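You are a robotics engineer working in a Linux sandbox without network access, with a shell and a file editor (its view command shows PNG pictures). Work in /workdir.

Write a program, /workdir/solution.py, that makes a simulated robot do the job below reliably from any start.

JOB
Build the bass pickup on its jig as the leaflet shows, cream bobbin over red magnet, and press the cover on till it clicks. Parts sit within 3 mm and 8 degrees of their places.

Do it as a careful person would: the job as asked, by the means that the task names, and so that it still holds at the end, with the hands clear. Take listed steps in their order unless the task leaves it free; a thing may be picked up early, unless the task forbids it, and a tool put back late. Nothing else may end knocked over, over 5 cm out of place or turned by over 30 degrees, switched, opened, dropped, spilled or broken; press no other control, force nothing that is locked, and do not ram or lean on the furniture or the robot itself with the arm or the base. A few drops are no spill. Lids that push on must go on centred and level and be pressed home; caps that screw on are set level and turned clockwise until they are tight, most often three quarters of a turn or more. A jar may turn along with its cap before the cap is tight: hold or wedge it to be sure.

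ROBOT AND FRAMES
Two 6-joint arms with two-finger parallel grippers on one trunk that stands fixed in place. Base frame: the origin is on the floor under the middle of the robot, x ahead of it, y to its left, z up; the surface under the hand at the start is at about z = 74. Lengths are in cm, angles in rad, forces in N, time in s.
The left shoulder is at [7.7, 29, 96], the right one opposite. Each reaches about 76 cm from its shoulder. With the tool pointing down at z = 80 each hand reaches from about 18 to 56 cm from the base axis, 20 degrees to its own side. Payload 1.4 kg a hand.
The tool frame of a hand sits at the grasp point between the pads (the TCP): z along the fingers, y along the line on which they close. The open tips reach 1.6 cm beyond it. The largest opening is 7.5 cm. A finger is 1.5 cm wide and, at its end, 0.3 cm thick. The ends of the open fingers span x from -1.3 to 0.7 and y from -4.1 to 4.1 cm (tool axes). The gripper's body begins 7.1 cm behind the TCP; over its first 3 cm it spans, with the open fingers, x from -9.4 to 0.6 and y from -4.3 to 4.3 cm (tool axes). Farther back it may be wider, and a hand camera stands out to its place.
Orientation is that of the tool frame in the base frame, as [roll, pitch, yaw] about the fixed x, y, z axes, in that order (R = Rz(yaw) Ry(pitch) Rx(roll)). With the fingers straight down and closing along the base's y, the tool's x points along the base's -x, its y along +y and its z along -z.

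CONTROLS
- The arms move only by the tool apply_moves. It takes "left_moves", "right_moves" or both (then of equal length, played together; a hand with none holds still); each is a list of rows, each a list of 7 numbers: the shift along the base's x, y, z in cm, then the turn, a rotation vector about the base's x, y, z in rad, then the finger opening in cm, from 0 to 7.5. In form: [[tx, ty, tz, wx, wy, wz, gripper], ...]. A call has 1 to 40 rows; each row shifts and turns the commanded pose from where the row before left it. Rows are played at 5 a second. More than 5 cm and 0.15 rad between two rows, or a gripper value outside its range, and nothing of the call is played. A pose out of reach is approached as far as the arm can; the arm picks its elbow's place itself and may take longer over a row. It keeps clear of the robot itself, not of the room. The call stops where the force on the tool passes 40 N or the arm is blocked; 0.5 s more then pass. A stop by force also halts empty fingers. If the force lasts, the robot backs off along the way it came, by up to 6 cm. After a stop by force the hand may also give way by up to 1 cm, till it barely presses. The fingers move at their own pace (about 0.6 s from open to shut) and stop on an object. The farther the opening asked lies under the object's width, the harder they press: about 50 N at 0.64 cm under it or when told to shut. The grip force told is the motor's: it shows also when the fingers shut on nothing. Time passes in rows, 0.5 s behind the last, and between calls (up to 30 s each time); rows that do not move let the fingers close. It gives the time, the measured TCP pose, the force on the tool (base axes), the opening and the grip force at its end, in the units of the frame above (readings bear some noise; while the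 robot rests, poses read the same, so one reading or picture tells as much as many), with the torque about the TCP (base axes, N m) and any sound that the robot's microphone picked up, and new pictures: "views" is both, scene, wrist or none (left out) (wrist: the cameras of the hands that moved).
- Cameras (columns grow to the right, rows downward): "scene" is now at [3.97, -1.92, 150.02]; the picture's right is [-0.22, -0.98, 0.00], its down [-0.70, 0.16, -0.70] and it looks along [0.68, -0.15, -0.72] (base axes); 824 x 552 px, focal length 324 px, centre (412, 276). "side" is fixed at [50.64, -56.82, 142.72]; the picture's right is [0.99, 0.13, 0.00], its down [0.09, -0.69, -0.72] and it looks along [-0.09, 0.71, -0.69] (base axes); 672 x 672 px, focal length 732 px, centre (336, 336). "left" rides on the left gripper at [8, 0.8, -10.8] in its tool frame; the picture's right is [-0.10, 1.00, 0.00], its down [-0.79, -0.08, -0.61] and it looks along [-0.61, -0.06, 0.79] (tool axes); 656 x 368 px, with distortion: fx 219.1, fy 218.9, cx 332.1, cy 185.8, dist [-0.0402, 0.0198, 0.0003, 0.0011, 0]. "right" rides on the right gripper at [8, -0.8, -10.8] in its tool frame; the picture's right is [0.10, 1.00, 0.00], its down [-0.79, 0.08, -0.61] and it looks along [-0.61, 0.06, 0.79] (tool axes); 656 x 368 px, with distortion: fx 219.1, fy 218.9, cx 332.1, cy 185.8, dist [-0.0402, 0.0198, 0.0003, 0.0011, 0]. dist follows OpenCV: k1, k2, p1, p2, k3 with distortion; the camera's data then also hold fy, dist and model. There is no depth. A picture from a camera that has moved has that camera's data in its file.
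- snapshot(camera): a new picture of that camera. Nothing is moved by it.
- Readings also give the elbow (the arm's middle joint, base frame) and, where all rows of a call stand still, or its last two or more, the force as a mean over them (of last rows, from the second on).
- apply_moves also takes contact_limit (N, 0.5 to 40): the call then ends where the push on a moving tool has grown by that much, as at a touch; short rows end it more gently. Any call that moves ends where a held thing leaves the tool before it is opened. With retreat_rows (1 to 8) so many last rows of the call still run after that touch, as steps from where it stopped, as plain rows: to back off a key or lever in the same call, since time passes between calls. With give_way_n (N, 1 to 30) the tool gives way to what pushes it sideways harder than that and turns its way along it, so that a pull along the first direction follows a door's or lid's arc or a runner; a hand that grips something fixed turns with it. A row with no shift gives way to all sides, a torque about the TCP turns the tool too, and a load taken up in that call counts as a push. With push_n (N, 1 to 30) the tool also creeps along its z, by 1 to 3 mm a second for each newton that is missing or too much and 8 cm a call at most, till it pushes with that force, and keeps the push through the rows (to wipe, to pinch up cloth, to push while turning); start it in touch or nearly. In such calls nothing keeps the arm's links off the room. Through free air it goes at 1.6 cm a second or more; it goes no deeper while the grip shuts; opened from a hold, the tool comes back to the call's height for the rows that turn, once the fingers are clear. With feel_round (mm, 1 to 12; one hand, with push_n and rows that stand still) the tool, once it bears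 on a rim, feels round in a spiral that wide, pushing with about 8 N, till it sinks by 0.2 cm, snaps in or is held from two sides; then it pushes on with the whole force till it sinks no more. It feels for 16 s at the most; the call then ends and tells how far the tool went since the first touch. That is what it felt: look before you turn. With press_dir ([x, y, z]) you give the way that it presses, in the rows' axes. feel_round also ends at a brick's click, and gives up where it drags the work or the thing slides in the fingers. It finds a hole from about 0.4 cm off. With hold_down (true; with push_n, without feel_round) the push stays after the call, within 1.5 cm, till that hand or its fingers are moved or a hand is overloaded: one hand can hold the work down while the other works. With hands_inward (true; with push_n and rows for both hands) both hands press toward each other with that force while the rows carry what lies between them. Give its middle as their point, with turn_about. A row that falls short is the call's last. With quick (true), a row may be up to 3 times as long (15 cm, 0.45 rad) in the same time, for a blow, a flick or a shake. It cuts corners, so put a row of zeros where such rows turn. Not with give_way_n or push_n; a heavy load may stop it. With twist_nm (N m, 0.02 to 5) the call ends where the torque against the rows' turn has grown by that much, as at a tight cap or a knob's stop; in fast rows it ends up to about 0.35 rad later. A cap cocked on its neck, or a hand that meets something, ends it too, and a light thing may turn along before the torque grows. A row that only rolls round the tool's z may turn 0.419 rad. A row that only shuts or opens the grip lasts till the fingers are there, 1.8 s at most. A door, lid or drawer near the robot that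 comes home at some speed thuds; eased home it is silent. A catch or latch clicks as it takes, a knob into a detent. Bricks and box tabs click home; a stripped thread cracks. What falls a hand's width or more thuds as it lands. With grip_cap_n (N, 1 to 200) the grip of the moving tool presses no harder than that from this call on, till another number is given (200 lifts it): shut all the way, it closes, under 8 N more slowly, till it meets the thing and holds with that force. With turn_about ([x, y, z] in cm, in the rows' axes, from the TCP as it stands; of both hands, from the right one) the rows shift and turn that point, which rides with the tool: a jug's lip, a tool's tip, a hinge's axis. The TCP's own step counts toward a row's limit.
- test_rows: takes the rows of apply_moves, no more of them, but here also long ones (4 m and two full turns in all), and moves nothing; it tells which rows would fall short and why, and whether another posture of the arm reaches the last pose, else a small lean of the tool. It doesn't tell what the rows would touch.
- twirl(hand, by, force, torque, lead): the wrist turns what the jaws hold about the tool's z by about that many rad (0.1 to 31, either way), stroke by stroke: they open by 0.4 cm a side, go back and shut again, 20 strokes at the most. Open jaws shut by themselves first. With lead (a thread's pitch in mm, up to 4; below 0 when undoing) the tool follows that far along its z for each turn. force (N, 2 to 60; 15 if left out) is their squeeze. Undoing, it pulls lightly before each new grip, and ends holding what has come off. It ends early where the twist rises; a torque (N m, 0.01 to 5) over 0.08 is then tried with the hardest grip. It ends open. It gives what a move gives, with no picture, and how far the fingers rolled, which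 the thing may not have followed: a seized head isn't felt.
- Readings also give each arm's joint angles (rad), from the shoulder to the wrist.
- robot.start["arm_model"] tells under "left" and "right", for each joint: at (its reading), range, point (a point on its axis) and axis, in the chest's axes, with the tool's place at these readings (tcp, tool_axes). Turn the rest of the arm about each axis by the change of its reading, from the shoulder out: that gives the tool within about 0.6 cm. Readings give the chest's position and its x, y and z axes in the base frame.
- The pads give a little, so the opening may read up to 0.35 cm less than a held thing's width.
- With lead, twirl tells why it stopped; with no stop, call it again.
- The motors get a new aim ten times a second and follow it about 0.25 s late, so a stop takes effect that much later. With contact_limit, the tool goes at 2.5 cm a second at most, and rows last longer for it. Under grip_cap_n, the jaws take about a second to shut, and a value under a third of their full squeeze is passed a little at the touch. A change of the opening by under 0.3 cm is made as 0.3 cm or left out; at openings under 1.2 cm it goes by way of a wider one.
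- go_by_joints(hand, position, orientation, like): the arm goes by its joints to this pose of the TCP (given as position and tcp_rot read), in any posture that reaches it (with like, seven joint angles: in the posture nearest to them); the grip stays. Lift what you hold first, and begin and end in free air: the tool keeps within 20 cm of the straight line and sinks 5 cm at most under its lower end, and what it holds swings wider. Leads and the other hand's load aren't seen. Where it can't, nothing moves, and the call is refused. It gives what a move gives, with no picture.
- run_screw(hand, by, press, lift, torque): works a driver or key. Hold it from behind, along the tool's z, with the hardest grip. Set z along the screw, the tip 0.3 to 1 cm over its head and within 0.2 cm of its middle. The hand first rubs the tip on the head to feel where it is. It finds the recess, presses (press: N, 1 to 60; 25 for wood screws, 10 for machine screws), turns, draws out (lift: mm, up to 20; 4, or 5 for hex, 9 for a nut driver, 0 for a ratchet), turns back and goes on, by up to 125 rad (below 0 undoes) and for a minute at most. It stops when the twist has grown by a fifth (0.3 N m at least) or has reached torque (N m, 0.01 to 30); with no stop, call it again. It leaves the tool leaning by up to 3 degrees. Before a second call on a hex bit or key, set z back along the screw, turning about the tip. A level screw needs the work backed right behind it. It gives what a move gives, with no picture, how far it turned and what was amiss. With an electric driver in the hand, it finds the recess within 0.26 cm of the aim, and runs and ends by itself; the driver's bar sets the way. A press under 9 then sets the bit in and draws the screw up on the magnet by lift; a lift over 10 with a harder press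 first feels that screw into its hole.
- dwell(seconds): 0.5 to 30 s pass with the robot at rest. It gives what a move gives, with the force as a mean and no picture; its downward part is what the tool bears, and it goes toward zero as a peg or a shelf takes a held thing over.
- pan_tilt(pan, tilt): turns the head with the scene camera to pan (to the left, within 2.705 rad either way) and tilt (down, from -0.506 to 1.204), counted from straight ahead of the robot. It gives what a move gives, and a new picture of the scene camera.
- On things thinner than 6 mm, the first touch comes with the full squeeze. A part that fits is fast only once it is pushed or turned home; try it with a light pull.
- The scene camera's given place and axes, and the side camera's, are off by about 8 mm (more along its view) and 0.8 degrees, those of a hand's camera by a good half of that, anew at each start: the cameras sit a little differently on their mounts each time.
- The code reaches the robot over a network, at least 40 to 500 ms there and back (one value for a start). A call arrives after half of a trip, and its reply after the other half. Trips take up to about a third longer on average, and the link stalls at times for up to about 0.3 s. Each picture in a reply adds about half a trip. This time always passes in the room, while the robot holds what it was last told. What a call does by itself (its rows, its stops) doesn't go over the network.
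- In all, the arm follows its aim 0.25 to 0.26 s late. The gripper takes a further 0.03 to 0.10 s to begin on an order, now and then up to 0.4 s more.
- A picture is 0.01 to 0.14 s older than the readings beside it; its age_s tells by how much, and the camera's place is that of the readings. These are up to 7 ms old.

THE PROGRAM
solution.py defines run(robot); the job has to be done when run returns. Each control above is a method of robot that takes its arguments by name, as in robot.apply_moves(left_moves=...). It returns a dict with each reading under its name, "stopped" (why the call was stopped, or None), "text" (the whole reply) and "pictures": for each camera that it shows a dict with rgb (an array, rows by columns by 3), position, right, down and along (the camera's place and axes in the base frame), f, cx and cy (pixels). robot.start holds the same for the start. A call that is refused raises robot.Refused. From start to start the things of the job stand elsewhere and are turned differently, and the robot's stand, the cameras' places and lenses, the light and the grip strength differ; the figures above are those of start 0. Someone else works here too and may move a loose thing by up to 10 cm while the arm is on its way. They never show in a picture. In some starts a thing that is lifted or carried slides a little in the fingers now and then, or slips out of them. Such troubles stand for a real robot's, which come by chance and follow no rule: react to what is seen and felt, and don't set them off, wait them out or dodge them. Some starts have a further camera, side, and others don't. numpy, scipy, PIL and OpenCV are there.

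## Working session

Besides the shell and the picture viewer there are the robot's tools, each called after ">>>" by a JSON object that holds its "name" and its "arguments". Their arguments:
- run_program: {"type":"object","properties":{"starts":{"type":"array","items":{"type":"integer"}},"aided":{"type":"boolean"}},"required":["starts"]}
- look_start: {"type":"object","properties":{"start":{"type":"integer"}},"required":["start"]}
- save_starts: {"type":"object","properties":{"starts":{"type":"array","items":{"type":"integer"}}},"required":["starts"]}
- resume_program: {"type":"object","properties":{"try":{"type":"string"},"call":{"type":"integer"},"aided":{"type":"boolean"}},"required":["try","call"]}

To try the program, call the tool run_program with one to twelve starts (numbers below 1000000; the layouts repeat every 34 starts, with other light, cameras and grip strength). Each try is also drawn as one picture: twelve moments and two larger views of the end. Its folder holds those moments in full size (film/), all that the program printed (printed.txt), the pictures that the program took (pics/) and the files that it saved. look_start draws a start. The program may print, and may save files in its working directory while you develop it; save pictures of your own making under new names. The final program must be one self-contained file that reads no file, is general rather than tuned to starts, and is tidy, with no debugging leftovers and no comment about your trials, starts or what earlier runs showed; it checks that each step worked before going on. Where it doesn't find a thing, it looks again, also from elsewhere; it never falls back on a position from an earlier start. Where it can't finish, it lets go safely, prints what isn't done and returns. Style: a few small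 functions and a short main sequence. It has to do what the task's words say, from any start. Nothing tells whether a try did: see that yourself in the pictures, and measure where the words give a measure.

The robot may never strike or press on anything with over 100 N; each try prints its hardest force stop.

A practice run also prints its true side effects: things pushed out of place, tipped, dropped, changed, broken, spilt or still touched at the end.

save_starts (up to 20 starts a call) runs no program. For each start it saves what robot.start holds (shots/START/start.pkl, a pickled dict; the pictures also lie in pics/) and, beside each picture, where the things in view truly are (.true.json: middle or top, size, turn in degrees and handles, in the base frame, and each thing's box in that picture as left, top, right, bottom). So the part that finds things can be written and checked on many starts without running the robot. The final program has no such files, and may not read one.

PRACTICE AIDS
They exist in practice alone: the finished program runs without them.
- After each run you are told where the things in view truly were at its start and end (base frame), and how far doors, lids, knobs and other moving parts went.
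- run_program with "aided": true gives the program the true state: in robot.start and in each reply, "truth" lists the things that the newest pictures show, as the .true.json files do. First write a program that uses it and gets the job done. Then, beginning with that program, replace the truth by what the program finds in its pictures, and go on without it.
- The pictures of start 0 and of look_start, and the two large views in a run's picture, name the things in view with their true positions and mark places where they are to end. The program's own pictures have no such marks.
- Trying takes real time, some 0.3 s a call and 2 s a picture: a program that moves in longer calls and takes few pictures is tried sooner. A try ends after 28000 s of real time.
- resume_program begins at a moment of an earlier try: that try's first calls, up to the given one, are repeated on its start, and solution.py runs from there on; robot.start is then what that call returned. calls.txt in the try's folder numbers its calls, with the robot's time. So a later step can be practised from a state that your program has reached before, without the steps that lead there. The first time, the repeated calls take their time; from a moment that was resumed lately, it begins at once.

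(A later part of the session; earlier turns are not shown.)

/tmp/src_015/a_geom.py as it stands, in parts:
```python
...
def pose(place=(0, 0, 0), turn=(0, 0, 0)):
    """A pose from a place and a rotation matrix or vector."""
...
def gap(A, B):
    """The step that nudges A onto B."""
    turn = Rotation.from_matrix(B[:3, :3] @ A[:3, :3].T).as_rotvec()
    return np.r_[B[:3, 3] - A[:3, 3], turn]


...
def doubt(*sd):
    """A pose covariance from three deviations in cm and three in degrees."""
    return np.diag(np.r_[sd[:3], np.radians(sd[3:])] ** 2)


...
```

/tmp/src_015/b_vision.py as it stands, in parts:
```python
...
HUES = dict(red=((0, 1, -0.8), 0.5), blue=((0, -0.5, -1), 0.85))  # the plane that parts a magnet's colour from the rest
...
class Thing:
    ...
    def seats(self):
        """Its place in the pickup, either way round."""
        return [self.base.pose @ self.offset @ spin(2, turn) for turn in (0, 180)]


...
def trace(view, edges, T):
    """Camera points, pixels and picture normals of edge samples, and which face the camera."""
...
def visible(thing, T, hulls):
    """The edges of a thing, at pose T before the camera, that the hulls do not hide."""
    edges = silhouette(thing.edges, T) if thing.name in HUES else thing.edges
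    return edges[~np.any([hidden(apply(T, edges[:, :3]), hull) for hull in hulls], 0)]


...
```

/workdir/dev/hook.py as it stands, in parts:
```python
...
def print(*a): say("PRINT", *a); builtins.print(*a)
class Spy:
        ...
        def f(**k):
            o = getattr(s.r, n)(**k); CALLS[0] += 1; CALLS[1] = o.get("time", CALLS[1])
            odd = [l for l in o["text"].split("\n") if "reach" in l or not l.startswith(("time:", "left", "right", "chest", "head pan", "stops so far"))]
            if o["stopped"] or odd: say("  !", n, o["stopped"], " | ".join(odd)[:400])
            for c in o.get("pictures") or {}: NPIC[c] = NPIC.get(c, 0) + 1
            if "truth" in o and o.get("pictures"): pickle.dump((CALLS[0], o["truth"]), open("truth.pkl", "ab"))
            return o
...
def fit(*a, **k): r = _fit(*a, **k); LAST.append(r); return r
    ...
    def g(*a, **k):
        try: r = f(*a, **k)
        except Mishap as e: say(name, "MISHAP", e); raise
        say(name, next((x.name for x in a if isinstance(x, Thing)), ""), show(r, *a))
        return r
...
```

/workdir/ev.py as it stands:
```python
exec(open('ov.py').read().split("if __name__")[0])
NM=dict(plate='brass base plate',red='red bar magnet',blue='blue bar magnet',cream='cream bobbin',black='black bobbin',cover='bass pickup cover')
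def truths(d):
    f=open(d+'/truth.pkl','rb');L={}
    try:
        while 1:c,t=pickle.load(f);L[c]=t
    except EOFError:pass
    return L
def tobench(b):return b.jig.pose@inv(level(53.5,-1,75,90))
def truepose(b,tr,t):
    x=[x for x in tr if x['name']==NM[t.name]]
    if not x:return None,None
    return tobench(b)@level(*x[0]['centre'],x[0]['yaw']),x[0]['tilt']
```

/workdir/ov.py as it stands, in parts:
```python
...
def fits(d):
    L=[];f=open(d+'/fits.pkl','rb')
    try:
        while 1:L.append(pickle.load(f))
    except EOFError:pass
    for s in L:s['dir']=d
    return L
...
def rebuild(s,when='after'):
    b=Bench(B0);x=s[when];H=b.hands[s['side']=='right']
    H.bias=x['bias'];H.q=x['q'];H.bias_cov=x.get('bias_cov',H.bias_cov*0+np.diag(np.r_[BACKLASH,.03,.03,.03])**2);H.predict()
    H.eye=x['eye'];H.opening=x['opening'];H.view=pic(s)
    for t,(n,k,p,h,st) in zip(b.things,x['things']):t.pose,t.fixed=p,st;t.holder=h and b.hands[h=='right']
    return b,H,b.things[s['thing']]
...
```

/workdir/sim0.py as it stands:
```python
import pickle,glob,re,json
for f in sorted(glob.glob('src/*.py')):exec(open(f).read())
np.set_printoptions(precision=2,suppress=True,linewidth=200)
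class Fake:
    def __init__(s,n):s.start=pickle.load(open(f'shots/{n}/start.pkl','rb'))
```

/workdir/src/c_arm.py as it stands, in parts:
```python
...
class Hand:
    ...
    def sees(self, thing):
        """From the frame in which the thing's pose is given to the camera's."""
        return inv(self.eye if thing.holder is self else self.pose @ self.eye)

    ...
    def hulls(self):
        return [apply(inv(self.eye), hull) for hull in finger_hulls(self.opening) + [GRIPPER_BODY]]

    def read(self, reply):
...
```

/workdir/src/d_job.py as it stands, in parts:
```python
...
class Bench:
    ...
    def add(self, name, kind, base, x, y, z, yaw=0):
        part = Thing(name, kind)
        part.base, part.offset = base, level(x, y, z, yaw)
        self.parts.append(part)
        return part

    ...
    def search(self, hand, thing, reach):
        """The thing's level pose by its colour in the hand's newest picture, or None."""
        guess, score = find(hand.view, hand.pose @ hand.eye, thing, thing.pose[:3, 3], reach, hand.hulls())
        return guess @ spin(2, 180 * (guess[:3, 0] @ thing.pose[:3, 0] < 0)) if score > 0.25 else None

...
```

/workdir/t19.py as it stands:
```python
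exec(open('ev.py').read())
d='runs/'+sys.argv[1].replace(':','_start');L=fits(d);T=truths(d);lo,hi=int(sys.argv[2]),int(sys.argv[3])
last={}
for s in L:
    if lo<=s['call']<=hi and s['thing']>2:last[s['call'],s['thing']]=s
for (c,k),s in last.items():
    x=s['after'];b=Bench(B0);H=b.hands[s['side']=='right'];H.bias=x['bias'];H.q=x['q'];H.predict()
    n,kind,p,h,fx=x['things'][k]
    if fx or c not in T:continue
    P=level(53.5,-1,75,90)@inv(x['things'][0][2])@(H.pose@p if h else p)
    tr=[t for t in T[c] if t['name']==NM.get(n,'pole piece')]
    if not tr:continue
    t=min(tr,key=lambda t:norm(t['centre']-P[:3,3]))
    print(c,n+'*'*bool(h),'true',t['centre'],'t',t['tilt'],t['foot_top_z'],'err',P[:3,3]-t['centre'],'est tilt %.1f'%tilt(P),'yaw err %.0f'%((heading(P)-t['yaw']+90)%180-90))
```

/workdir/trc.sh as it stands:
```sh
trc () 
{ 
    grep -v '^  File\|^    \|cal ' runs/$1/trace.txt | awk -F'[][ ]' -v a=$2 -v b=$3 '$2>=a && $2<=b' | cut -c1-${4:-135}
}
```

```bash
cd /workdir && . ./trc.sh; trc 017_start6 70 124 120 ; python3 t19.py 017:6 70 124 | cut -c1-110 | head -12
```

```text
[70 187s]   release [ 0.04 -0.01  0.08] [ 0.01 -0.02  0.04] [-0.   -0.05  2.64] sag [  0.   3. -20.  14.  -1.   2.]
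[73 192s]   l red 0.65#6(0.00) [0.76/390 dh 0.18] d 0.13/1.2 OFF[ 0.07 -0.02 -0.03 -0.02 -1.15 -0.19]
[73 192s]   l red 0.64#0  d 0.02/1.1 OFF[ 0.08 -0.03 -0.04 -0.01 -0.01 -0.22]
[73 192s] install red True
[77 200s]   l blue 0.84#0 [0.76/383 dh 0.19] d 0.30/3.0 at[56.66 11.91 74.32] 89 2
[77 200s]   l blue 0.83#0  d 0.02/2.2 at[56.66 11.92 74.32] 88 0
[77 200s] plan blue left tilt 45 yaw -92 at [ 0.6  -0.   -0.12] q [  8.  72.  47.  56.  44. -83.]
[78 205s]   l blue 0.60#0 [0.65/298 dh 0.22] d 0.09/0.2 at[56.67 11.85 74.26] 88 0
[80 209s]   l blue 0.49#0 [0.69/49 dh 0.02] d 0.06/0.1 at[56.7  11.81 74.29] 88 0
[85 222s]   l blue* 0.26#0 [0.59/133 dh 0.10] d 0.00/0.0 
[85 222s]   l blue* 0.26#0  d 0.00/0.0 
[85 222s] pick blue open 1.08 corner [ 0.56  0.   -0.03]
[86 226s]   l blue* 0.30#1(0.15) [0.76/348 dh 0.16] d 0.00/0.0 
[89 233s]   l blue* 0.16#0 [0.77/315 dh 0.19] d 0.00/0.0 
[89 233s]   l blue* 0.41#13(0.16)  d 1.01/14.0 
[90 237s]   LAND [0.57/83 dh 0.22] [ 0.3  -0.34  2.02 -2.39 -0.95 -0.38] h 2.18 F7.1
[92 241s]   l blue* 0.11#0 [0.66/145 dh 0.20] d 0.00/0.0 
[92 241s]   l blue* 0.11#0  d 0.00/0.0 
[93 245s]   LAND [0.63/79 dh 0.15] [ 0.15 -0.11  1.91 -2.29 -0.58 -0.46] h 2.06 F7.4
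[95 250s]   l blue* 0.13#0 [0.68/123 dh 0.13] d 0.00/0.0 
[96 253s]   LAND [0.66/79 dh 0.26] [ 0.24  0.16  1.84 -1.94 -0.48 -0.22] h 1.97 F6.9
[98 258s]   l blue* 0.06#0 [0.63/144 dh 0.25] d 0.00/0.0 
[98 258s]   l blue* 0.06#0  d 0.00/0.0 
[99 262s]   LAND [0.61/85 dh 0.14] [ 0.33 -0.31  1.94 -1.92 -0.9  -0.36] h 2.07 F7.1
[101 266s]   l blue* 0.04#0 [0.67/131 dh 0.15] d 0.00/0.0 
[101 266s]   l blue* 0.04#0  d 0.00/0.0 
[102 270s]   LAND [0.66/80 dh 0.15] [ 0.08 -0.06  1.83 -1.98 -0.48 -0.38] h 1.96 F7.2
[104 274s]   l blue* 0.04#0 [0.66/136 dh 0.14] d 0.00/0.0 
[105 278s]   LAND [0.63/81 dh 0.19] [ 0.04 -0.1   1.89 -2.11 -0.14 -0.49] h 2.03 F7.7
[107 282s]   l blue* 0.04#0 [0.66/133 dh 0.20] d 0.00/0.0 
[108 286s]   LAND [0.58/79 dh 0.18] [ 0.24 -0.06  1.88 -2.22 -1.01 -0.6 ] h 2.03 F7.3
[110 290s]   l blue* 0.04#0 [0.66/126 dh 0.21] d 0.00/0.0 
[111 294s]   LAND [0.65/80 dh 0.20] [ 0.19 -0.    1.86 -2.07 -1.12 -0.33] h 2.00 F7.1
[113 298s]   l blue* 0.07#0 [0.65/136 dh 0.18] d 0.00/0.0 
[114 301s]   LAND [0.63/83 dh 0.21] [ 0.2  -0.12  1.86 -1.73 -0.52 -0.16] h 1.97 F7.8
[116 306s]   l blue* 0.06#0 [0.67/124 dh 0.21] d 0.00/0.0 
[117 309s]   LAND [0.62/83 dh 0.13] [ 0.18 -0.07  1.82 -1.67 -1.22 -0.65] h 1.94 F6.0
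[119 314s]   l blue* 0.01#0 [0.67/130 dh 0.14] d 0.00/0.0 
[119 314s]   l blue* 0.01#0  d 0.00/0.0 
[120 318s]   LAND [0.64/81 dh 0.15] [ 0.41 -0.03  1.81 -1.84 -1.05 -0.38] h 1.94 F6.1
[122 322s]   l blue* 0.02#0 [0.66/131 dh 0.14] d 0.00/0.0 
[123 325s]   LAND [0.64/74 dh 0.14] [ 0.36 -0.08  1.83 -2.39 -0.73 -0.74] h 1.99 F7.1
[124 328s] put_aside MISHAP there is no place to set it down
[124 328s] PRINT blue: there is no place to set it down
73 red true [52.5, -1.0, 76.5] t 180 [76.2, 76.9] err [-0.01 -0.07  0.01] est tilt 0.0 yaw err -0
77 blue true [57.2, 12.4, 74.3] t 0 [74.0, 74.6] err [-0.04 -0.08  0.02] est tilt 0.0 yaw err 0
78 blue true [57.2, 12.4, 74.3] t 0 [74.0, 74.6] err [-0.03 -0.15 -0.04] est tilt 0.1 yaw err 0
80 blue true [57.2, 12.4, 74.3] t 0 [74.0, 74.6] err [ 0.   -0.19 -0.01] est tilt 0.1 yaw err 0
85 blue* true [57.1, 12.4, 76.3] t 1 [76.0, 76.7] err [ 0.05 -0.22 -0.  ] est tilt 0.9 yaw err 0
86 blue* true [54.4, -0.8, 79.8] t 1 [79.4, 80.1] err [ 0.03 -0.41 -0.18] est tilt 0.3 yaw err -0
89 blue* true [54.6, -0.8, 78.8] t 1 [78.4, 79.1] err [ 0.02 -1.34 -0.55] est tilt 14.1 yaw err 0
92 blue* true [54.3, 0.4, 78.5] t 13 [77.4, 79.7] err [-0.04 -1.38 -0.19] est tilt 0.3 yaw err -0
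95 blue* true [54.4, 0.7, 78.5] t 14 [77.3, 79.6] err [ 0.02 -1.41 -0.24] est tilt 0.1 yaw err 0
98 blue* true [54.1, 0.2, 78.6] t 14 [77.4, 79.7] err [ 0.03 -1.37 -0.24] est tilt 0.2 yaw err 0
101 blue* true [54.3, 0.6, 78.5] t 13 [77.4, 79.6] err [ 0.03 -1.39 -0.23] est tilt 0.2 yaw err -0
104 blue* true [54.2, 0.4, 78.5] t 13 [77.4, 79.6] err [-0.01 -1.4  -0.21] est tilt 0.3 yaw err 0
```

```bash
cd /workdir && grep -h 'blue\* \|red\* ' runs/017_start*/trace.txt | awk '{print $3,$4,substr($5,1,3)}' | sort | uniq -c | awk '{printf "%s %s %s:%s | ",$2,$3,$4,$1}'; echo; python3 ov.py 2.2 230,70,430,250 4 017:6 80 85 86 89 017:0 $(grep 'blue\* ' runs/017_start0/trace.txt | awk -F'[][ ]' 'NR==7||NR==8{print $2}') 017:15 $(grep 'blue\* ' runs/017_start15/trace.txt | awk -F'[][ ]' 'NR==1||NR==3{print $2}')
```

```text
l blue* 0.0:12 | l blue* 0.1:5 | l blue* 0.2:15 | l blue* 0.3:12 | l blue* 0.4:9 | l blue* 0.5:2 | l blue* 0.7:2 | l blue* 0.8:2 | l red* 0.4:3 | l red* 0.5:7 | l red* 0.6:10 | l red* 0.7:6 | l red* 0.8:5 | r blue* 0.6:4 | r blue* 0.7:9 | r blue* 0.8:10 | r blue* 0.9:1 | r red* 0.4:1 | r red* 0.5:13 | r red* 0.6:10 | r red* 0.7:14 | r red* 0.8:3 | 
```

View /workdir/m0.png

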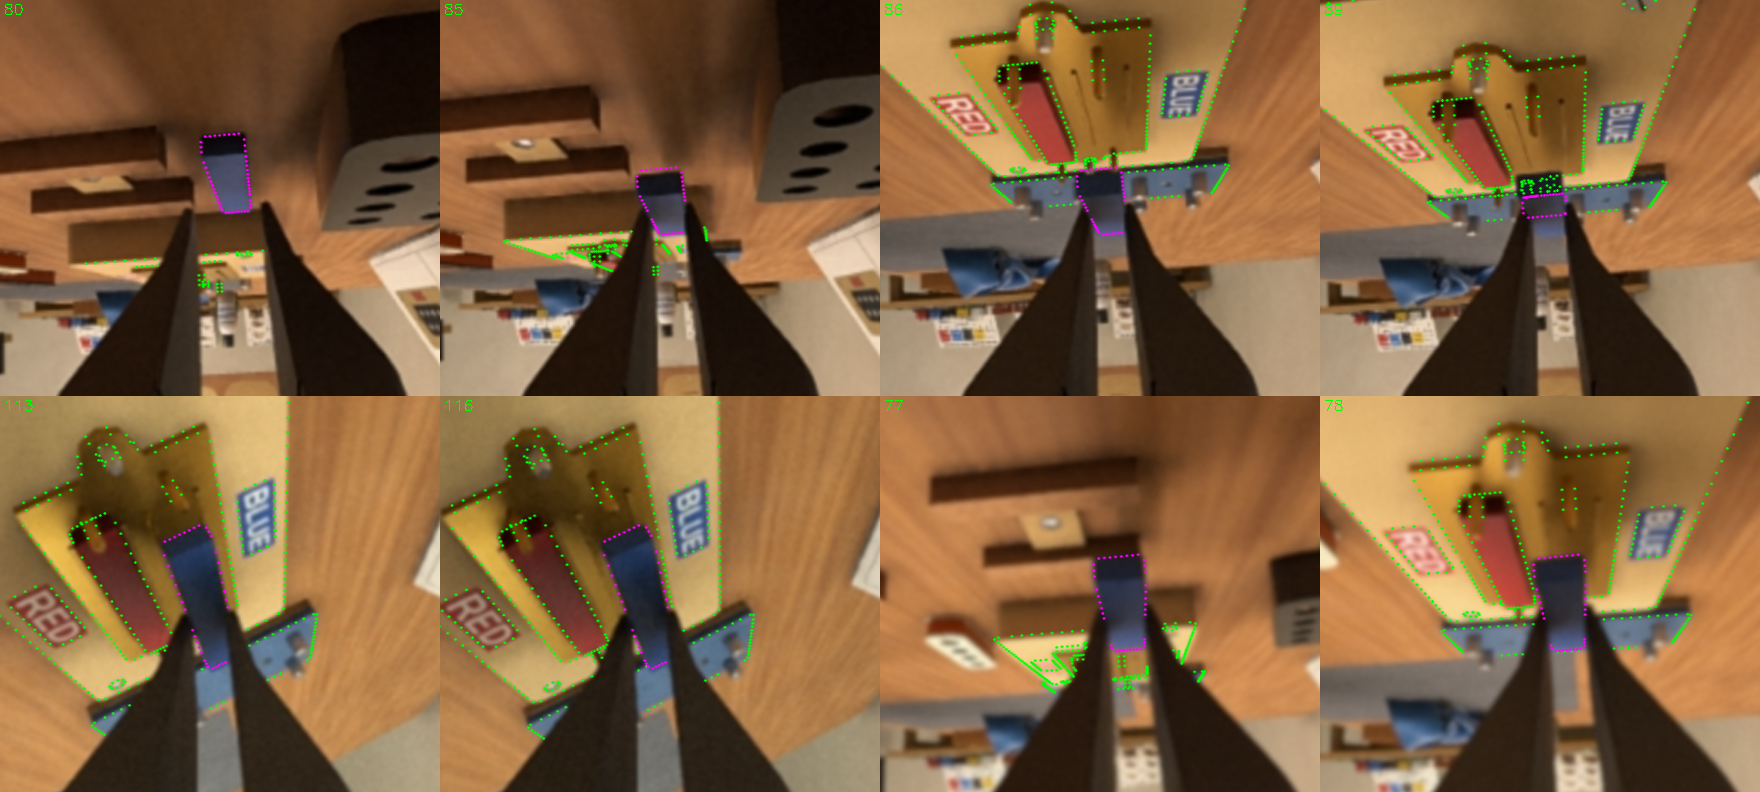

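```bash
cd /workdir && cat > t22.py <<'E'
exec(open('ev.py').read())
for d in sorted(sum((glob.glob(f'runs/{a}') for a in sys.argv[2:]),[])):
    L=fits(d);T=truths(d);done=set()
    for i,s in enumerate(L):
        if s['thing']<3 or 'n' not in s or (s['call'],s['thing']) in done:continue
        n,kind,p,h,fx=s['after']['things'][s['thing']]
        if kind not in sys.argv[1].split(',') or h or fx:continue
        b,H,t=rebuild(s)
        if norm(t.pose[:2,3]-t.seats()[0][:2,3])>1 or not t.base.fixed or (H.pose@H.eye)[2,3]<88:continue
        done.add((s['call'],s['thing']))
        pics=[s['pic']-k for k in range(s['n'])][::-1];sights=[]
        for k in pics:
            o=[x for x in L if x['side']==s['side'] and x['pic']==k and x['thing']==0][-1];b2,H2,_=rebuild(o);t2=b2.things[s['thing']]
            sights.append((H2.view,H2.sees(t2),b2.hulls(H2,t2)))
        seat=max(t.seats(),key=lambda S:S[:3,0]@t.pose[:3,0]);free=t.pose
        R=[fit([(v,visible(t,f@P,hl),f.__matmul__) for v,f,hl in sights],P,c,hue=HUES.get(t.name)) for P,c in((seat,doubt(.1,.1,.03,.2,.2,.7)),(free,doubt(.2,.2,.2,4,4,2)))]
        tr=[x for x in T.get(s['call'],[]) if x['name']==NM[n]]
        D=np.array([1,1,1,57.3,57.3,57.3])
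        print(d[5:].replace('_start',':'),s['call'],s['side'][0],n[:3],f'{R[0].match:.2f} {R[1].match:.2f}',(gap(seat,R[0].pose)*D)[[0,1,2,5]],(gap(seat,R[1].pose)*D)[[2,3,4]].round(1),tr and (tr[0]['centre'][0],tr[0]['centre'][1],tr[0]['tilt']%180))
E
(python3 t22.py magnet '017*' 015_start5 015_start18 > /tmp/a1 & python3 t22.py plate,bobbin,cover '017*' > /tmp/a2; wait; awk '!s[$1 $4]++ || $1=="017:16"' /tmp/a1; cat /tmp/a2)
```

```text
015:18 73 l red 0.51 0.72 [-0.27 -0.05  0.02 -0.96] [ 0.1 -0.5 16.2] (52.0, -1.0, 167)
015:5 101 r red 0.69 0.70 [0.03 0.04 0.03 0.23] [ 0.1 -0.   0.9] (52.4, -1.0, 0)
015:5 130 l blu 0.68 0.73 [ 0.15 -0.08  0.07  1.21] [ 0.2 -0.6 -7.7] (54.7, -1.0, 11)
017:0 81 r red 0.53 0.55 [ 0.01 -0.06 -0.01  0.11] [0.  0.2 1.8] (52.4, -1.1, 0)
017:0 172 r blu 0.72 0.73 [ 0.04  0.03  0.03 -0.23] [ 0.  -0.5 -1.1] (54.6, -0.9, 0)
017:10 80 r red 0.59 0.62 [-0.    0.06  0.01  0.31] [-0.   0.2 -0.7] (52.4, -1.0, 0)
017:10 122 r blu 0.52 0.61 [0.1  0.09 0.05 0.22] [ 0.3 -3.3 -0.4] (54.7, -1.0, 11)
017:15 64 l red 0.38 0.37 [ 0.06 -0.08  0.03  0.02] [ 0.  -0.  -0.1] (52.5, -1.1, 0)
017:15 153 r blu 0.79 0.78 [-0.01 -0.09  0.02 -0.18] [ 0.  -0.1 -0.8] (54.6, -1.1, 0)
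017:16 77 l red 0.52 0.52 [-0.05  0.01  0.05 -0.26] [0.1 0.6 5.3] (52.4, -0.9, 0)
017:16 81 l red 0.60 0.72 [-0.    0.02  0.04 -0.29] [0.2 2.6 9.7] (52.4, -0.9, 0)
017:16 98 l red 0.34 0.42 [ 0.14 -0.07  0.04  0.14] [  0.3   3.5 -11.8] (52.5, -0.9, 10)
017:16 102 l red 0.54 0.72 [0.16 0.11 0.06 0.31] [ 0.3  2.2 22.9] (52.5, -0.9, 10)
017:16 112 r red 0.62 0.62 [0.14 0.12 0.05 0.72] [ 0.1  0.7 -6. ] (52.5, -0.9, 10)
017:16 156 r blu 0.79 0.79 [ 0.01 -0.08  0.02  0.13] [0.  0.1 1. ] (54.6, -1.1, 0)
017:2 75 r red 0.59 0.62 [-0.06 -0.1   0.05 -0.35] [0.1 0.1 3.6] (52.3, -1.2, 0)
017:26 84 r red 0.55 0.58 [ 0.04 -0.08  0.02  0.5 ] [ 0.  -0.   1.5] (52.4, -1.2, 0)
017:26 162 r blu 0.71 0.73 [ 0.02 -0.05  0.02  0.19] [ 0.  -0.2  2.3] (54.6, -1.1, 0)
017:28 78 l red 0.53 0.53 [0.01 0.02 0.02 0.16] [ 0.   0.  -4.3] (52.4, -1.0, 0)
017:28 131 r blu 0.78 0.78 [ 0.03  0.05  0.02 -0.2 ] [0.  0.2 0.6] (54.7, -0.9, 0)
017:3 87 l red 0.48 0.51 [ 0.06  0.06 -0.04 -0.11] [0.1 2.  3.1] (52.4, -0.8, 0)
017:3 128 l blu 0.64 0.65 [-0.04 -0.06  0.04 -0.13] [0.1 0.1 4.5] (54.6, -1.1, 0)
017:6 73 l red 0.63 0.63 [ 0.06 -0.01 -0.01 -0.23] [-0. -0. -2.] (52.5, -1.0, 0)
017:7 80 l red 0.70 0.74 [-0.11  0.09  0.05 -0.2 ] [ 0.1 -0.2  0.7] (52.3, -0.9, 0)
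017:7 122 r blu 0.67 0.66 [ 0.02 -0.12  0.02  0.57] [ 0.   0.2 -2.1] (54.6, -1.2, 0)
017:0 37 r pla 0.54 0.55 [ 0.01 -0.04  0.    0.35] [-0.1  0.6 -1.7] (53.5, -1.0, 0)
017:0 212 r cre 0.71 0.73 [-0.02 -0.05  0.01  0.11] [ 0.1 -1.2 -2.6] (52.4, -1.0, 0)
017:0 234 r bla 0.56 0.57 [-0.02 -0.04 -0.01 -0.06] [ 0.1 -1.7 -1.1] (54.6, -1.0, 0)
017:0 423 l cov 0.42 0.49 [-0.   -0.06  0.01  1.37] [0.4 1.8 1.7] (53.4, -1.0, 0)
017:10 39 r pla 0.54 0.55 [-0.01 -0.01  0.02  0.49] [ 0.1 -0.3 -1.2] (53.5, -1.0, 0)
017:10 141 r cre 0.80 0.83 [-0.01  0.03  0.02 -0.03] [ 0.1 -0.7 -2.3] (52.4, -1.0, 0)
017:10 160 r bla 0.61 0.67 [-0.07  0.08  0.02 -0.13] [-0.3  2.1 -6.1] (54.5, -1.0, 9)
017:10 162 r bla 0.61 0.67 [-0.07  0.07  0.02 -0.13] [ 0.   0.  -4.5] (54.5, -1.0, 9)
017:10 327 l cov 0.47 0.50 [ 0.08 -0.09  0.01 -0.45] [0.1 0.2 1.1] (53.5, -1.0, 0)
017:15 39 r pla 0.71 0.72 [ 0.04  0.01  0.02 -0.05] [ 0.1 -0.3  0.2] (53.5, -1.0, 0)
017:15 171 r cre 0.90 0.92 [-0.01  0.03  0.02 -0.14] [ 0.2 -0.7 -0.9] (52.4, -1.0, 0)
017:15 195 r bla 0.76 0.78 [ 0.07  0.04  0.   -0.02] [-0.3  2.   1.7] (54.6, -1.0, 0)
017:15 385 l cov 0.40 0.49 [ 0.06 -0.08 -0.01 -0.45] [0.7 2.8 3.6] (53.5, -1.0, 0)
017:16 38 r pla 0.67 0.67 [0.04 0.01 0.02 0.08] [0.1 0.1 0.3] (53.5, -1.0, 0)
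017:16 174 r cre 0.65 0.92 [-0.12  0.05  0.03  0.28] [  0.2  -0.5 -10.2] (52.3, -1.0, 9)
017:16 184 r cre 0.63 0.90 [-0.09  0.04  0.03  0.29] [  0.2  -0.6 -10. ] (52.3, -1.0, 9)
017:16 186 r cre 0.64 0.90 [-0.1   0.04  0.03  0.27] [ 0.3 -0.9 -9.9] (52.3, -1.0, 9)
017:16 187 r cre 0.80 0.92 [-0.16  0.08  0.04 -0.01] [ 0.2  0.  -9.2] (52.3, -1.0, 9)
017:16 218 r cre 0.87 0.89 [-0.04  0.    0.02  0.11] [ 0.2 -0.7 -1.2] (52.3, -1.0, 0)
017:16 241 r bla 0.67 0.68 [ 0.05 -0.01 -0.    0.24] [ 0.2 -1.4 -4.8] (54.6, -1.0, 0)
017:16 251 r bla 0.67 0.68 [ 0.06 -0.02 -0.    0.21] [ 0.2 -1.3 -5.1] (54.6, -1.0, 0)
017:16 253 r bla 0.65 0.66 [ 0.06 -0.02 -0.    0.24] [ 0.2 -1.4 -5.1] (54.6, -1.0, 0)
017:2 35 r pla 0.61 0.62 [0.01 0.03 0.02 0.56] [ 0.   0.2 -1.4] (53.5, -1.0, 0)
017:26 42 r pla 0.59 0.60 [ 0.03 -0.02  0.02  0.33] [ 0.1 -0.2 -1.2] (53.5, -1.0, 0)
017:26 180 r cre 0.77 0.79 [ 0.    0.04  0.02 -0.26] [ 0.2 -0.7 -1.6] (52.4, -1.0, 0)
017:26 203 r bla 0.65 0.67 [-0.02 -0.01 -0.   -0.35] [ 0.1 -1.2 -1.2] (54.6, -1.0, 0)
017:26 376 l cov 0.44 0.52 [-0.03 -0.07  0.02 -1.21] [ 0.1 -0.1  0.4] (53.4, -1.0, 0)
017:28 36 r pla 0.66 0.66 [ 0.01 -0.04  0.02  0.2 ] [ 0.1 -0.1  0.4] (53.5, -1.0, 0)
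017:28 154 r cre 0.88 0.90 [-0.08  0.04  0.01 -0.06] [ 0.2 -0.8 -1.6] (52.3, -1.0, 0)
017:28 175 r bla 0.70 0.73 [-0.09  0.03  0.01  0.08] [ 0.1 -0.9 -2.5] (54.5, -1.0, 0)
017:28 360 l cov 0.43 0.51 [ 0.08 -0.09  0.01 -0.46] [0.8 2.8 3.5] (53.5, -1.0, 0)
017:28 362 l cov 0.43 0.47 [ 0.08 -0.11  0.02 -0.44] [0.1 0.4 1.4] (53.5, -1.0, 0)
017:3 42 r pla 0.67 0.67 [ 0.01 -0.02  0.02  0.4 ] [0.1 0.1 0.4] (53.5, -1.0, 0)
017:3 148 l cre 0.84 0.86 [-0.05  0.02  0.02 -0.24] [ 0.2  0.7 -1.2] (52.3, -1.0, 0)
017:3 174 l bla 0.68 0.70 [-0.03 -0.04  0.   -0.8 ] [ 0.2  1.4 -2.6] (54.6, -1.0, 0)
017:3 376 l cov 0.56 0.58 [ 0.06 -0.08  0.03 -0.15] [ 0.1 -0.2  0.1] (53.5, -1.0, 0)
017:6 36 r pla 0.61 0.61 [0.04 0.   0.02 0.1 ] [ 0.1 -0.1  0.4] (53.5, -1.0, 0)
017:7 40 r pla 0.60 0.61 [0.02 0.02 0.02 0.3 ] [ 0.1 -0.   0.4] (53.5, -1.0, 0)
017:7 152 r cre 0.80 0.83 [-0.02 -0.04  0.01 -0.15] [ 0.1 -0.8 -2.2] (52.4, -1.1, 0)
017:7 170 r bla 0.58 0.63 [-0.01 -0.02  0.   -0.12] [ 0.1 -1.1 -3.4] (54.6, -1.0, 0)
017:7 372 l cov 0.53 0.57 [ 0.09 -0.07  0.03  0.28] [ 0.1 -0.6 -0.1] (53.6, -1.1, 0)
```

```bash
cd /workdir && cat > t23.py <<'E'
exec(open('ev.py').read())
# last landing before each release of a magnet, with truth before and after
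for d in sorted(sum((glob.glob(f'runs/{a}') for a in sys.argv[1:]),[])):
    T=truths(d);Ls=open(d+'/trace.txt').read().split('\n');name=None
    for i,l in enumerate(Ls):
        m=re.search(r'\] pick (\w+) open \S+ corner (.*)',l)
        if m:name,corner=m.groups()
        if 'LAND' in l and 'release' in Ls[i+1] and name in('red','blue'):
            c=int(l[1:].split()[0]);g=lambda c:next(((t['centre'],t['tilt']%180,t['yaw']) for t in T[c] if t['name']==NM[name]),None)
            nx=min(k for k in T if k>c+3)
            print(d[5:].replace('_start',':'),c,name,corner.split()[-1],l.split('] ',2)[2],re.sub(r' +',' ',Ls[i+1].split('release')[1].split('sag')[0]),g(c),g(nx))
E
python3 t23.py '017*' | sed 's/  */ /g'
```

```text
017:0 75 red -0.12] [-0.02 -0.04 0.01 -0.11 0.21 -0.1 ] h 0.02 F3.3 [0.05 0.03 0.04] [-0. 0.07 -0.06] [0.02 0.17 2.95] ([52.4, -1.1, 76.6], 0, 91.0) ([52.4, -1.1, 76.5], 0, 91.0)
017:0 137 blue -0.16] [-0.21 0.2 0.24 -0.06 -0.29 -0.02] h 0.25 F4.7 [ 0.08 -0.03 0.01] [ 0.45 -0.08 0.21] [ 0.6 -0.18 2.97] ([54.4, -0.9, 76.9], 3, -90.0) ([34.7, 1.0, 74.3], 0, -91.0)
017:0 166 blue -0.19] [-0.01 -0.05 0.1 0.33 -0.26 -0.06] h 0.13 F3.1 [0.12 0.04 0.06] [0.14 0.04 0. ] [0.34 0.24 2.97] ([54.6, -1.0, 76.6], 1, -90.0) ([54.6, -0.9, 76.5], 0, -90.0)
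017:10 74 red -0.08] [-0.05 0.12 -0.07 -0. -0.05 -0.1 ] h -0.07 F3.4 [0.07 0.13 0.09] [ 0.01 0.08 -0.1 ] [0.05 0.1 2.53] ([52.4, -1.0, 76.6], 1, 91.0) ([52.4, -1.0, 76.5], 0, 91.0)
017:10 116 blue -0.03] [ 0.12 0.06 0.13 0.04 -0.27 0.14] h 0.14 F3.8 [0.09 0.03 0.11] [0.06 0.05 0.06] [0.22 0.2 2.9 ] ([54.7, -1.0, 76.7], 0, 91.0) ([54.7, -1.0, 76.6], 11, 91.0)
017:15 58 red -0.14] [ 0.07 -0.01 0.1 -0.01 -0.1 -0.05] h 0.10 F2.6 [ 0.05 -0. 0.13] [ 0.1 -0.09 0.07] [ 0.19 -0.23 3.14] ([52.5, -1.1, 76.6], 3, 90.0) ([52.5, -1.1, 76.5], 0, 90.0)
017:15 123 blue -0.25] [ 0.54 -0.23 0.22 -0.76 -0.11 0.57] h 0.26 F2.5 [ 0.07 -0.09 0.09] [ 0.15 -0.19 0.07] [ 0.57 -0.67 3.07] ([55.1, -1.2, 76.8], 1, -89.0) ([39.0, -11.2, 74.3], 0, -90.0)
017:15 147 blue -0.17] [-0.05 -0.07 0.02 0.27 -0.15 -0.12] h 0.04 F2.9 [0.01 0.07 0.01] [-0.02 0.04 -0.14] [-0. 0.11 2.76] ([54.5, -1.2, 76.6], 0, -90.0) ([54.6, -1.1, 76.5], 0, -90.0)
017:16 71 red -0.21] [-0.02 0.06 0.13 0.03 0.07 0.13] h 0.13 F2.2 [0.09 0.02 0.03] [ 0.1 -0.02 0.06] [ 0.24 -0.13 2.98] ([52.4, -0.9, 76.7], 1, 90.0) ([52.4, -0.9, 76.5], 0, 89.0)
017:16 92 red 0.01] [ 0.08 -0.02 0.1 -0.45 0.04 0.01] h 0.13 F3.1 [ 0.04 -0.08 0.1 ] [ 0.07 -0.03 0.08] [ 0.38 -0.17 3.02] ([52.6, -0.8, 76.7], 2, 91.0) ([52.5, -0.9, 76.6], 10, 91.0)
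017:16 150 blue ] [ 0.01 -0.07 0.03 -0. 0.01 0.07] h 0.03 F2.5 [ 0.05 -0.02 0.07] [0.07 0. 0.06] [0.17 0.1 2.98] ([54.6, -1.1, 76.6], 4, -90.0) ([54.6, -1.1, 76.5], 0, -90.0)
017:2 69 red -0.12] [-0.04 -0.07 0. -0.03 0.1 -0.17] h 0.01 F2.5 [0.05 0.02 0.08] [-0.1 -0.01 -0.1 ] [-0.06 0.02 2.83] ([52.4, -1.2, 76.6], 1, 91.0) ([52.3, -1.2, 76.5], 0, 90.0)
017:2 92 red 0.03] [-0.03 -0.13 0.01 -0.11 -0.13 -0.02] h 0.02 F3.0 [0.03 0.03 0.03] [0.04 0.03 0.04] [0.18 0.13 3.11] ([52.4, -1.2, 76.6], 5, 90.0) ([52.4, -1.2, 76.5], 0, 91.0)
017:2 115 red -0.11] [ 0.01 -0.2 0.2 0.26 0.04 0.19] h 0.22 F2.4 [ 0.06 -0.02 0.09] [ 0.09 -0.05 -0.11] [ 0.27 -0.07 2.83] ([52.4, -1.1, 76.7], 5, 90.0) ([52.4, -1.1, 76.5], 0, 90.0)
017:2 137 red 0.01] [-0.01 -0.04 -0.04 0.12 0.13 0.17] h -0.03 F4.3 [0.03 0. 0.05] [0.04 0.01 0.05] [ 0.25 -0.01 3. ] ([52.4, -1.1, 76.6], 3, 90.0) ([52.4, -1.1, 76.5], 0, 91.0)
017:2 220 red -0.12] [ 0.05 -0.06 0. 0.05 0.08 0.03] h 0.01 F2.9 [0.05 0.02 0.07] [ 0.03 -0.01 -0.09] [0.09 0.12 2.73] ([52.4, -1.1, 76.6], 1, 90.0) ([52.4, -1.0, 76.5], 0, 90.0)
017:26 78 red -0.18] [ 0.03 -0.05 0.05 0.17 -0.17 0.22] h 0.06 F3.2 [0.04 0. 0.06] [0.03 0. 0.06] [0.17 0.08 2.87] ([52.4, -1.2, 76.7], 0, 91.0) ([52.4, -1.2, 76.5], 0, 91.0)
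017:26 115 red 0.01] [-0. -0.05 0.13 0.35 0.32 0.1 ] h 0.16 F3.8 [ 0.05 -0.01 0.05] [ 0.07 -0.01 0.05] [0.3 0.12 2.82] ([52.3, -1.0, 76.7], 9, 90.0) ([52.3, -1.0, 76.5], 0, 90.0)
017:26 156 blue -0.23] [-0.02 0.06 0.1 0.52 0.17 0.32] h 0.13 F4.0 [0.07 0.04 0.08] [0.06 0.03 0.04] [0.15 0.13 2.68] ([54.6, -1.1, 76.7], 1, 91.0) ([54.6, -1.1, 76.5], 0, 91.0)
017:28 72 red -0.19] [-0.07 -0.03 0.08 -0.24 0.12 -0.37] h 0.10 F3.8 [ 0.15 -0.08 0.08] [ 0.04 -0.04 -0.09] [-0. -0.18 2.61] ([52.4, -0.9, 76.7], 1, 90.0) ([52.4, -1.0, 76.5], 0, 90.0)
017:28 125 blue -0.18] [0.06 0.02 0.04 0.31 0.17 0.08] h 0.06 F2.5 [0.02 0. 0.03] [ 0.1 0.07 -0.11] [0.36 0.2 2.78] ([54.7, -0.9, 76.6], 0, -90.0) ([54.7, -0.9, 76.5], 0, -90.0)
017:3 81 red -0.17] [ 0.01 -0.03 0. -0.15 -0.01 -0.13] h 0.01 F2.3 [ 0.01 -0.04 0.09] [ 0.02 -0. 0.06] [ 0.16 -0.07 2.95] ([52.4, -0.8, 76.6], 1, 90.0) ([52.4, -0.8, 76.5], 0, 90.0)
017:3 122 blue -0.26] [ 0.03 -0.03 0.16 -0.38 0.13 0.04] h 0.19 F3.6 [ 0.07 -0.06 0.09] [ 0.15 -0.11 0.1 ] [ 0.13 -0.13 2.92] ([54.7, -1.0, 76.7], 0, -89.0) ([54.6, -1.1, 76.5], 0, -90.0)
017:6 67 red ] [ 0.04 -0.01 0.09 -0.15 0.32 -0.23] h 0.10 F2.5 [ 0.04 -0.01 0.08] [ 0.01 -0.02 0.04] [-0. -0.05 2.64] ([52.5, -1.0, 76.6], 179, 90.0) ([52.5, -1.0, 76.5], 0, 90.0)
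017:7 74 red -0.02] [-0.07 0.05 -0.01 -0.08 0.21 0.13] h -0.01 F2.1 [0.03 0.03 0.05] [-0.04 0.05 -0.23] [-0.06 0.15 2.63] ([52.4, -0.9, 76.6], 1, 90.0) ([52.3, -0.9, 76.5], 0, 90.0)
017:7 116 blue -0.06] [ 0.03 -0.19 0.02 0.04 -0.36 0.15] h 0.03 F3.8 [0. 0.13 0.09] [0.03 0.1 0.1 ] [0.23 0.35 3.12] ([54.6, -1.2, 76.6], 0, -90.0) ([54.6, -1.2, 76.5], 0, -89.0)
```

```bash
cd /workdir && . ./trc.sh; trc 017_start26 84 104 130; python3 t19.py 017:26 84 104| cut -c1-100; echo; trc 017_start16 102 106 130;  python3 t19.py 017:16 102 106| cut -c1-100; echo slides; grep -H '\* ' runs/017_start*/trace.txt | awk '{n=split($NF,a,"/"); if(a[1]>0.2||a[2]>3)print}' | grep -v 'l blue' | sed 's/runs.017_start//;s/.trace.txt//;s/\[0\.[^]]*\]//' | cut -c1-80
```

```text
[84 254s]   r red 0.57#6(0.00) [0.71/366 dh 0.15] d 0.09/6.2 OFF[ 0.02 -0.13  0.03 -0.16  6.13  0.57]
[88 262s]   r red 0.67#6(0.00) [0.74/332 dh 0.06] d 0.37/6.9 OFF[-0.09 -0.05  0.2  -4.74  3.8  -3.53]
[88 262s] plan red right tilt 25 yaw 87 at [ 0.    0.   -0.12] q [ 28.  69.  40.  58.  66. -51.]
[89 266s]   r red 0.60#0 [0.74/277 dh 0.18] d 0.14/3.9 OFF[ 0.05 -0.07  0.21 -4.54  3.74  0.39]
[91 271s]   r red 0.45#0 [0.68/280 dh 0.15] d 0.10/0.4 OFF[ 0.03  0.03  0.22 -4.42  3.79  0.73]
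[96 285s] pick MISHAP it is not in the hand
[96 285s] PRINT red: it is not in the hand
[104 309s]   r red 0.69#6(0.00) [0.72/326 dh 0.15] d 2.81/8.9 OFF[-0.15 -0.04  0.19 -3.99  7.4  -3.15]
[104 309s] plan red right tilt 36 yaw 87 at [ 0.    0.   -0.12] q [ 25.  66.  50.  50.  55. -52.]
84 red true [52.4, -1.2, 76.5] t 0 [76.2, 76.9] err [0.01 0.01 0.08] est tilt 6.1 yaw err -0
88 red true [52.4, -1.2, 76.5] t 0 [76.2, 76.9] err [-0.1   0.08  0.25] est tilt 6.1 yaw err -4
89 red true [52.4, -1.2, 76.5] t 0 [76.2, 76.9] err [0.04 0.07 0.26] est tilt 5.9 yaw err -0
91 red true [52.4, -1.2, 76.5] t 0 [76.2, 76.9] err [0.02 0.17 0.27] est tilt 5.8 yaw err 0
104 red true [52.3, -1.1, 76.5] t 0 [76.2, 76.9] err [-0.06  0.    0.24] est tilt 8.4 yaw err -3

[102 275s]   l red 0.72#6(0.00) [0.72/381 dh 0.18] d 0.22/22.4 OFF[ 0.15  0.1   0.27  2.22 22.04  3.33]
[102 275s] plan red right tilt 49 yaw 93 at [ 1.2  -0.   -0.12] q [ 20.  70.  46.  54.  43. -66.]
[105 294s]   r red 0.23#0 [0.81/254 dh 0.16] d 0.00/0.0 OFF[ 0.15  0.1   0.27  2.22 22.04  3.33]
[105 294s] pick MISHAP it is not where it was seen
[105 294s] PRINT red: it is not where it was seen
102 red true [52.5, -0.9, 76.6] t 10 [76.2, 77.0] err [0.08 0.01 0.22] est tilt 22.1 yaw err 2
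105 red true [52.5, -0.9, 76.6] t 10 [76.2, 77.0] err [0.08 0.01 0.22] est tilt 22.1 yaw err 2
slides
0:[262 664s]   r pole* 0.48#1(0.31)  d 0.44/2.9 
0:[349 880s]   r pole* 0.43#1(0.30)  d 0.26/1.7 
0:[413 1037s]   l cover* 0.73#0  d 0.24/1.9 
10:[224 612s]   r pole* 0.41#1(0.20)  d 0.36/2.1 
10:[291 790s]   r pole* 0.34#1(0.21)  d 0.21/2.7 
10:[316 860s]   l cover* 0.68#0  d 0.27/1.0 
15:[371 978s]   l cover* 0.60#0  d 0.23/0.9 
16:[87 242s]   l red* 0.73#1(0.51)  d 0.05/3.2 
2:[85 219s]   r red* 0.71#1(0.42)  d 0.19/3.9 
2:[91 233s]   r red* 0.68#1(0.35)  d 0.12/4.5 
2:[108 268s]   r red* 0.68#1(0.46)  d 0.23/3.4 
2:[133 323s]   r red* 0.75#1(0.48)  d 0.15/3.9 
2:[153 364s]   r red* 0.72#1(0.49)  d 0.26/3.8 
2:[161 385s]   r red* 0.59#1(0.36)  d 0.12/4.8 
26:[110 325s]   r red* 0.57#1(0.31)  d 0.19/3.3 
3:[80 217s]   l red* 0.60#1(0.42)  d 0.29/0.5 
3:[182 459s]   r pole* 0.53#0  d 0.22/0.2 
3:[204 513s]   r pole* 0.54#1(0.37)  d 0.24/1.4 
3:[351 875s]   l cover* 0.74#1(0.24)  d 0.28/0.8 
7:[194 507s]   r pole* 0.59#1(0.37)  d 0.46/1.6 
```

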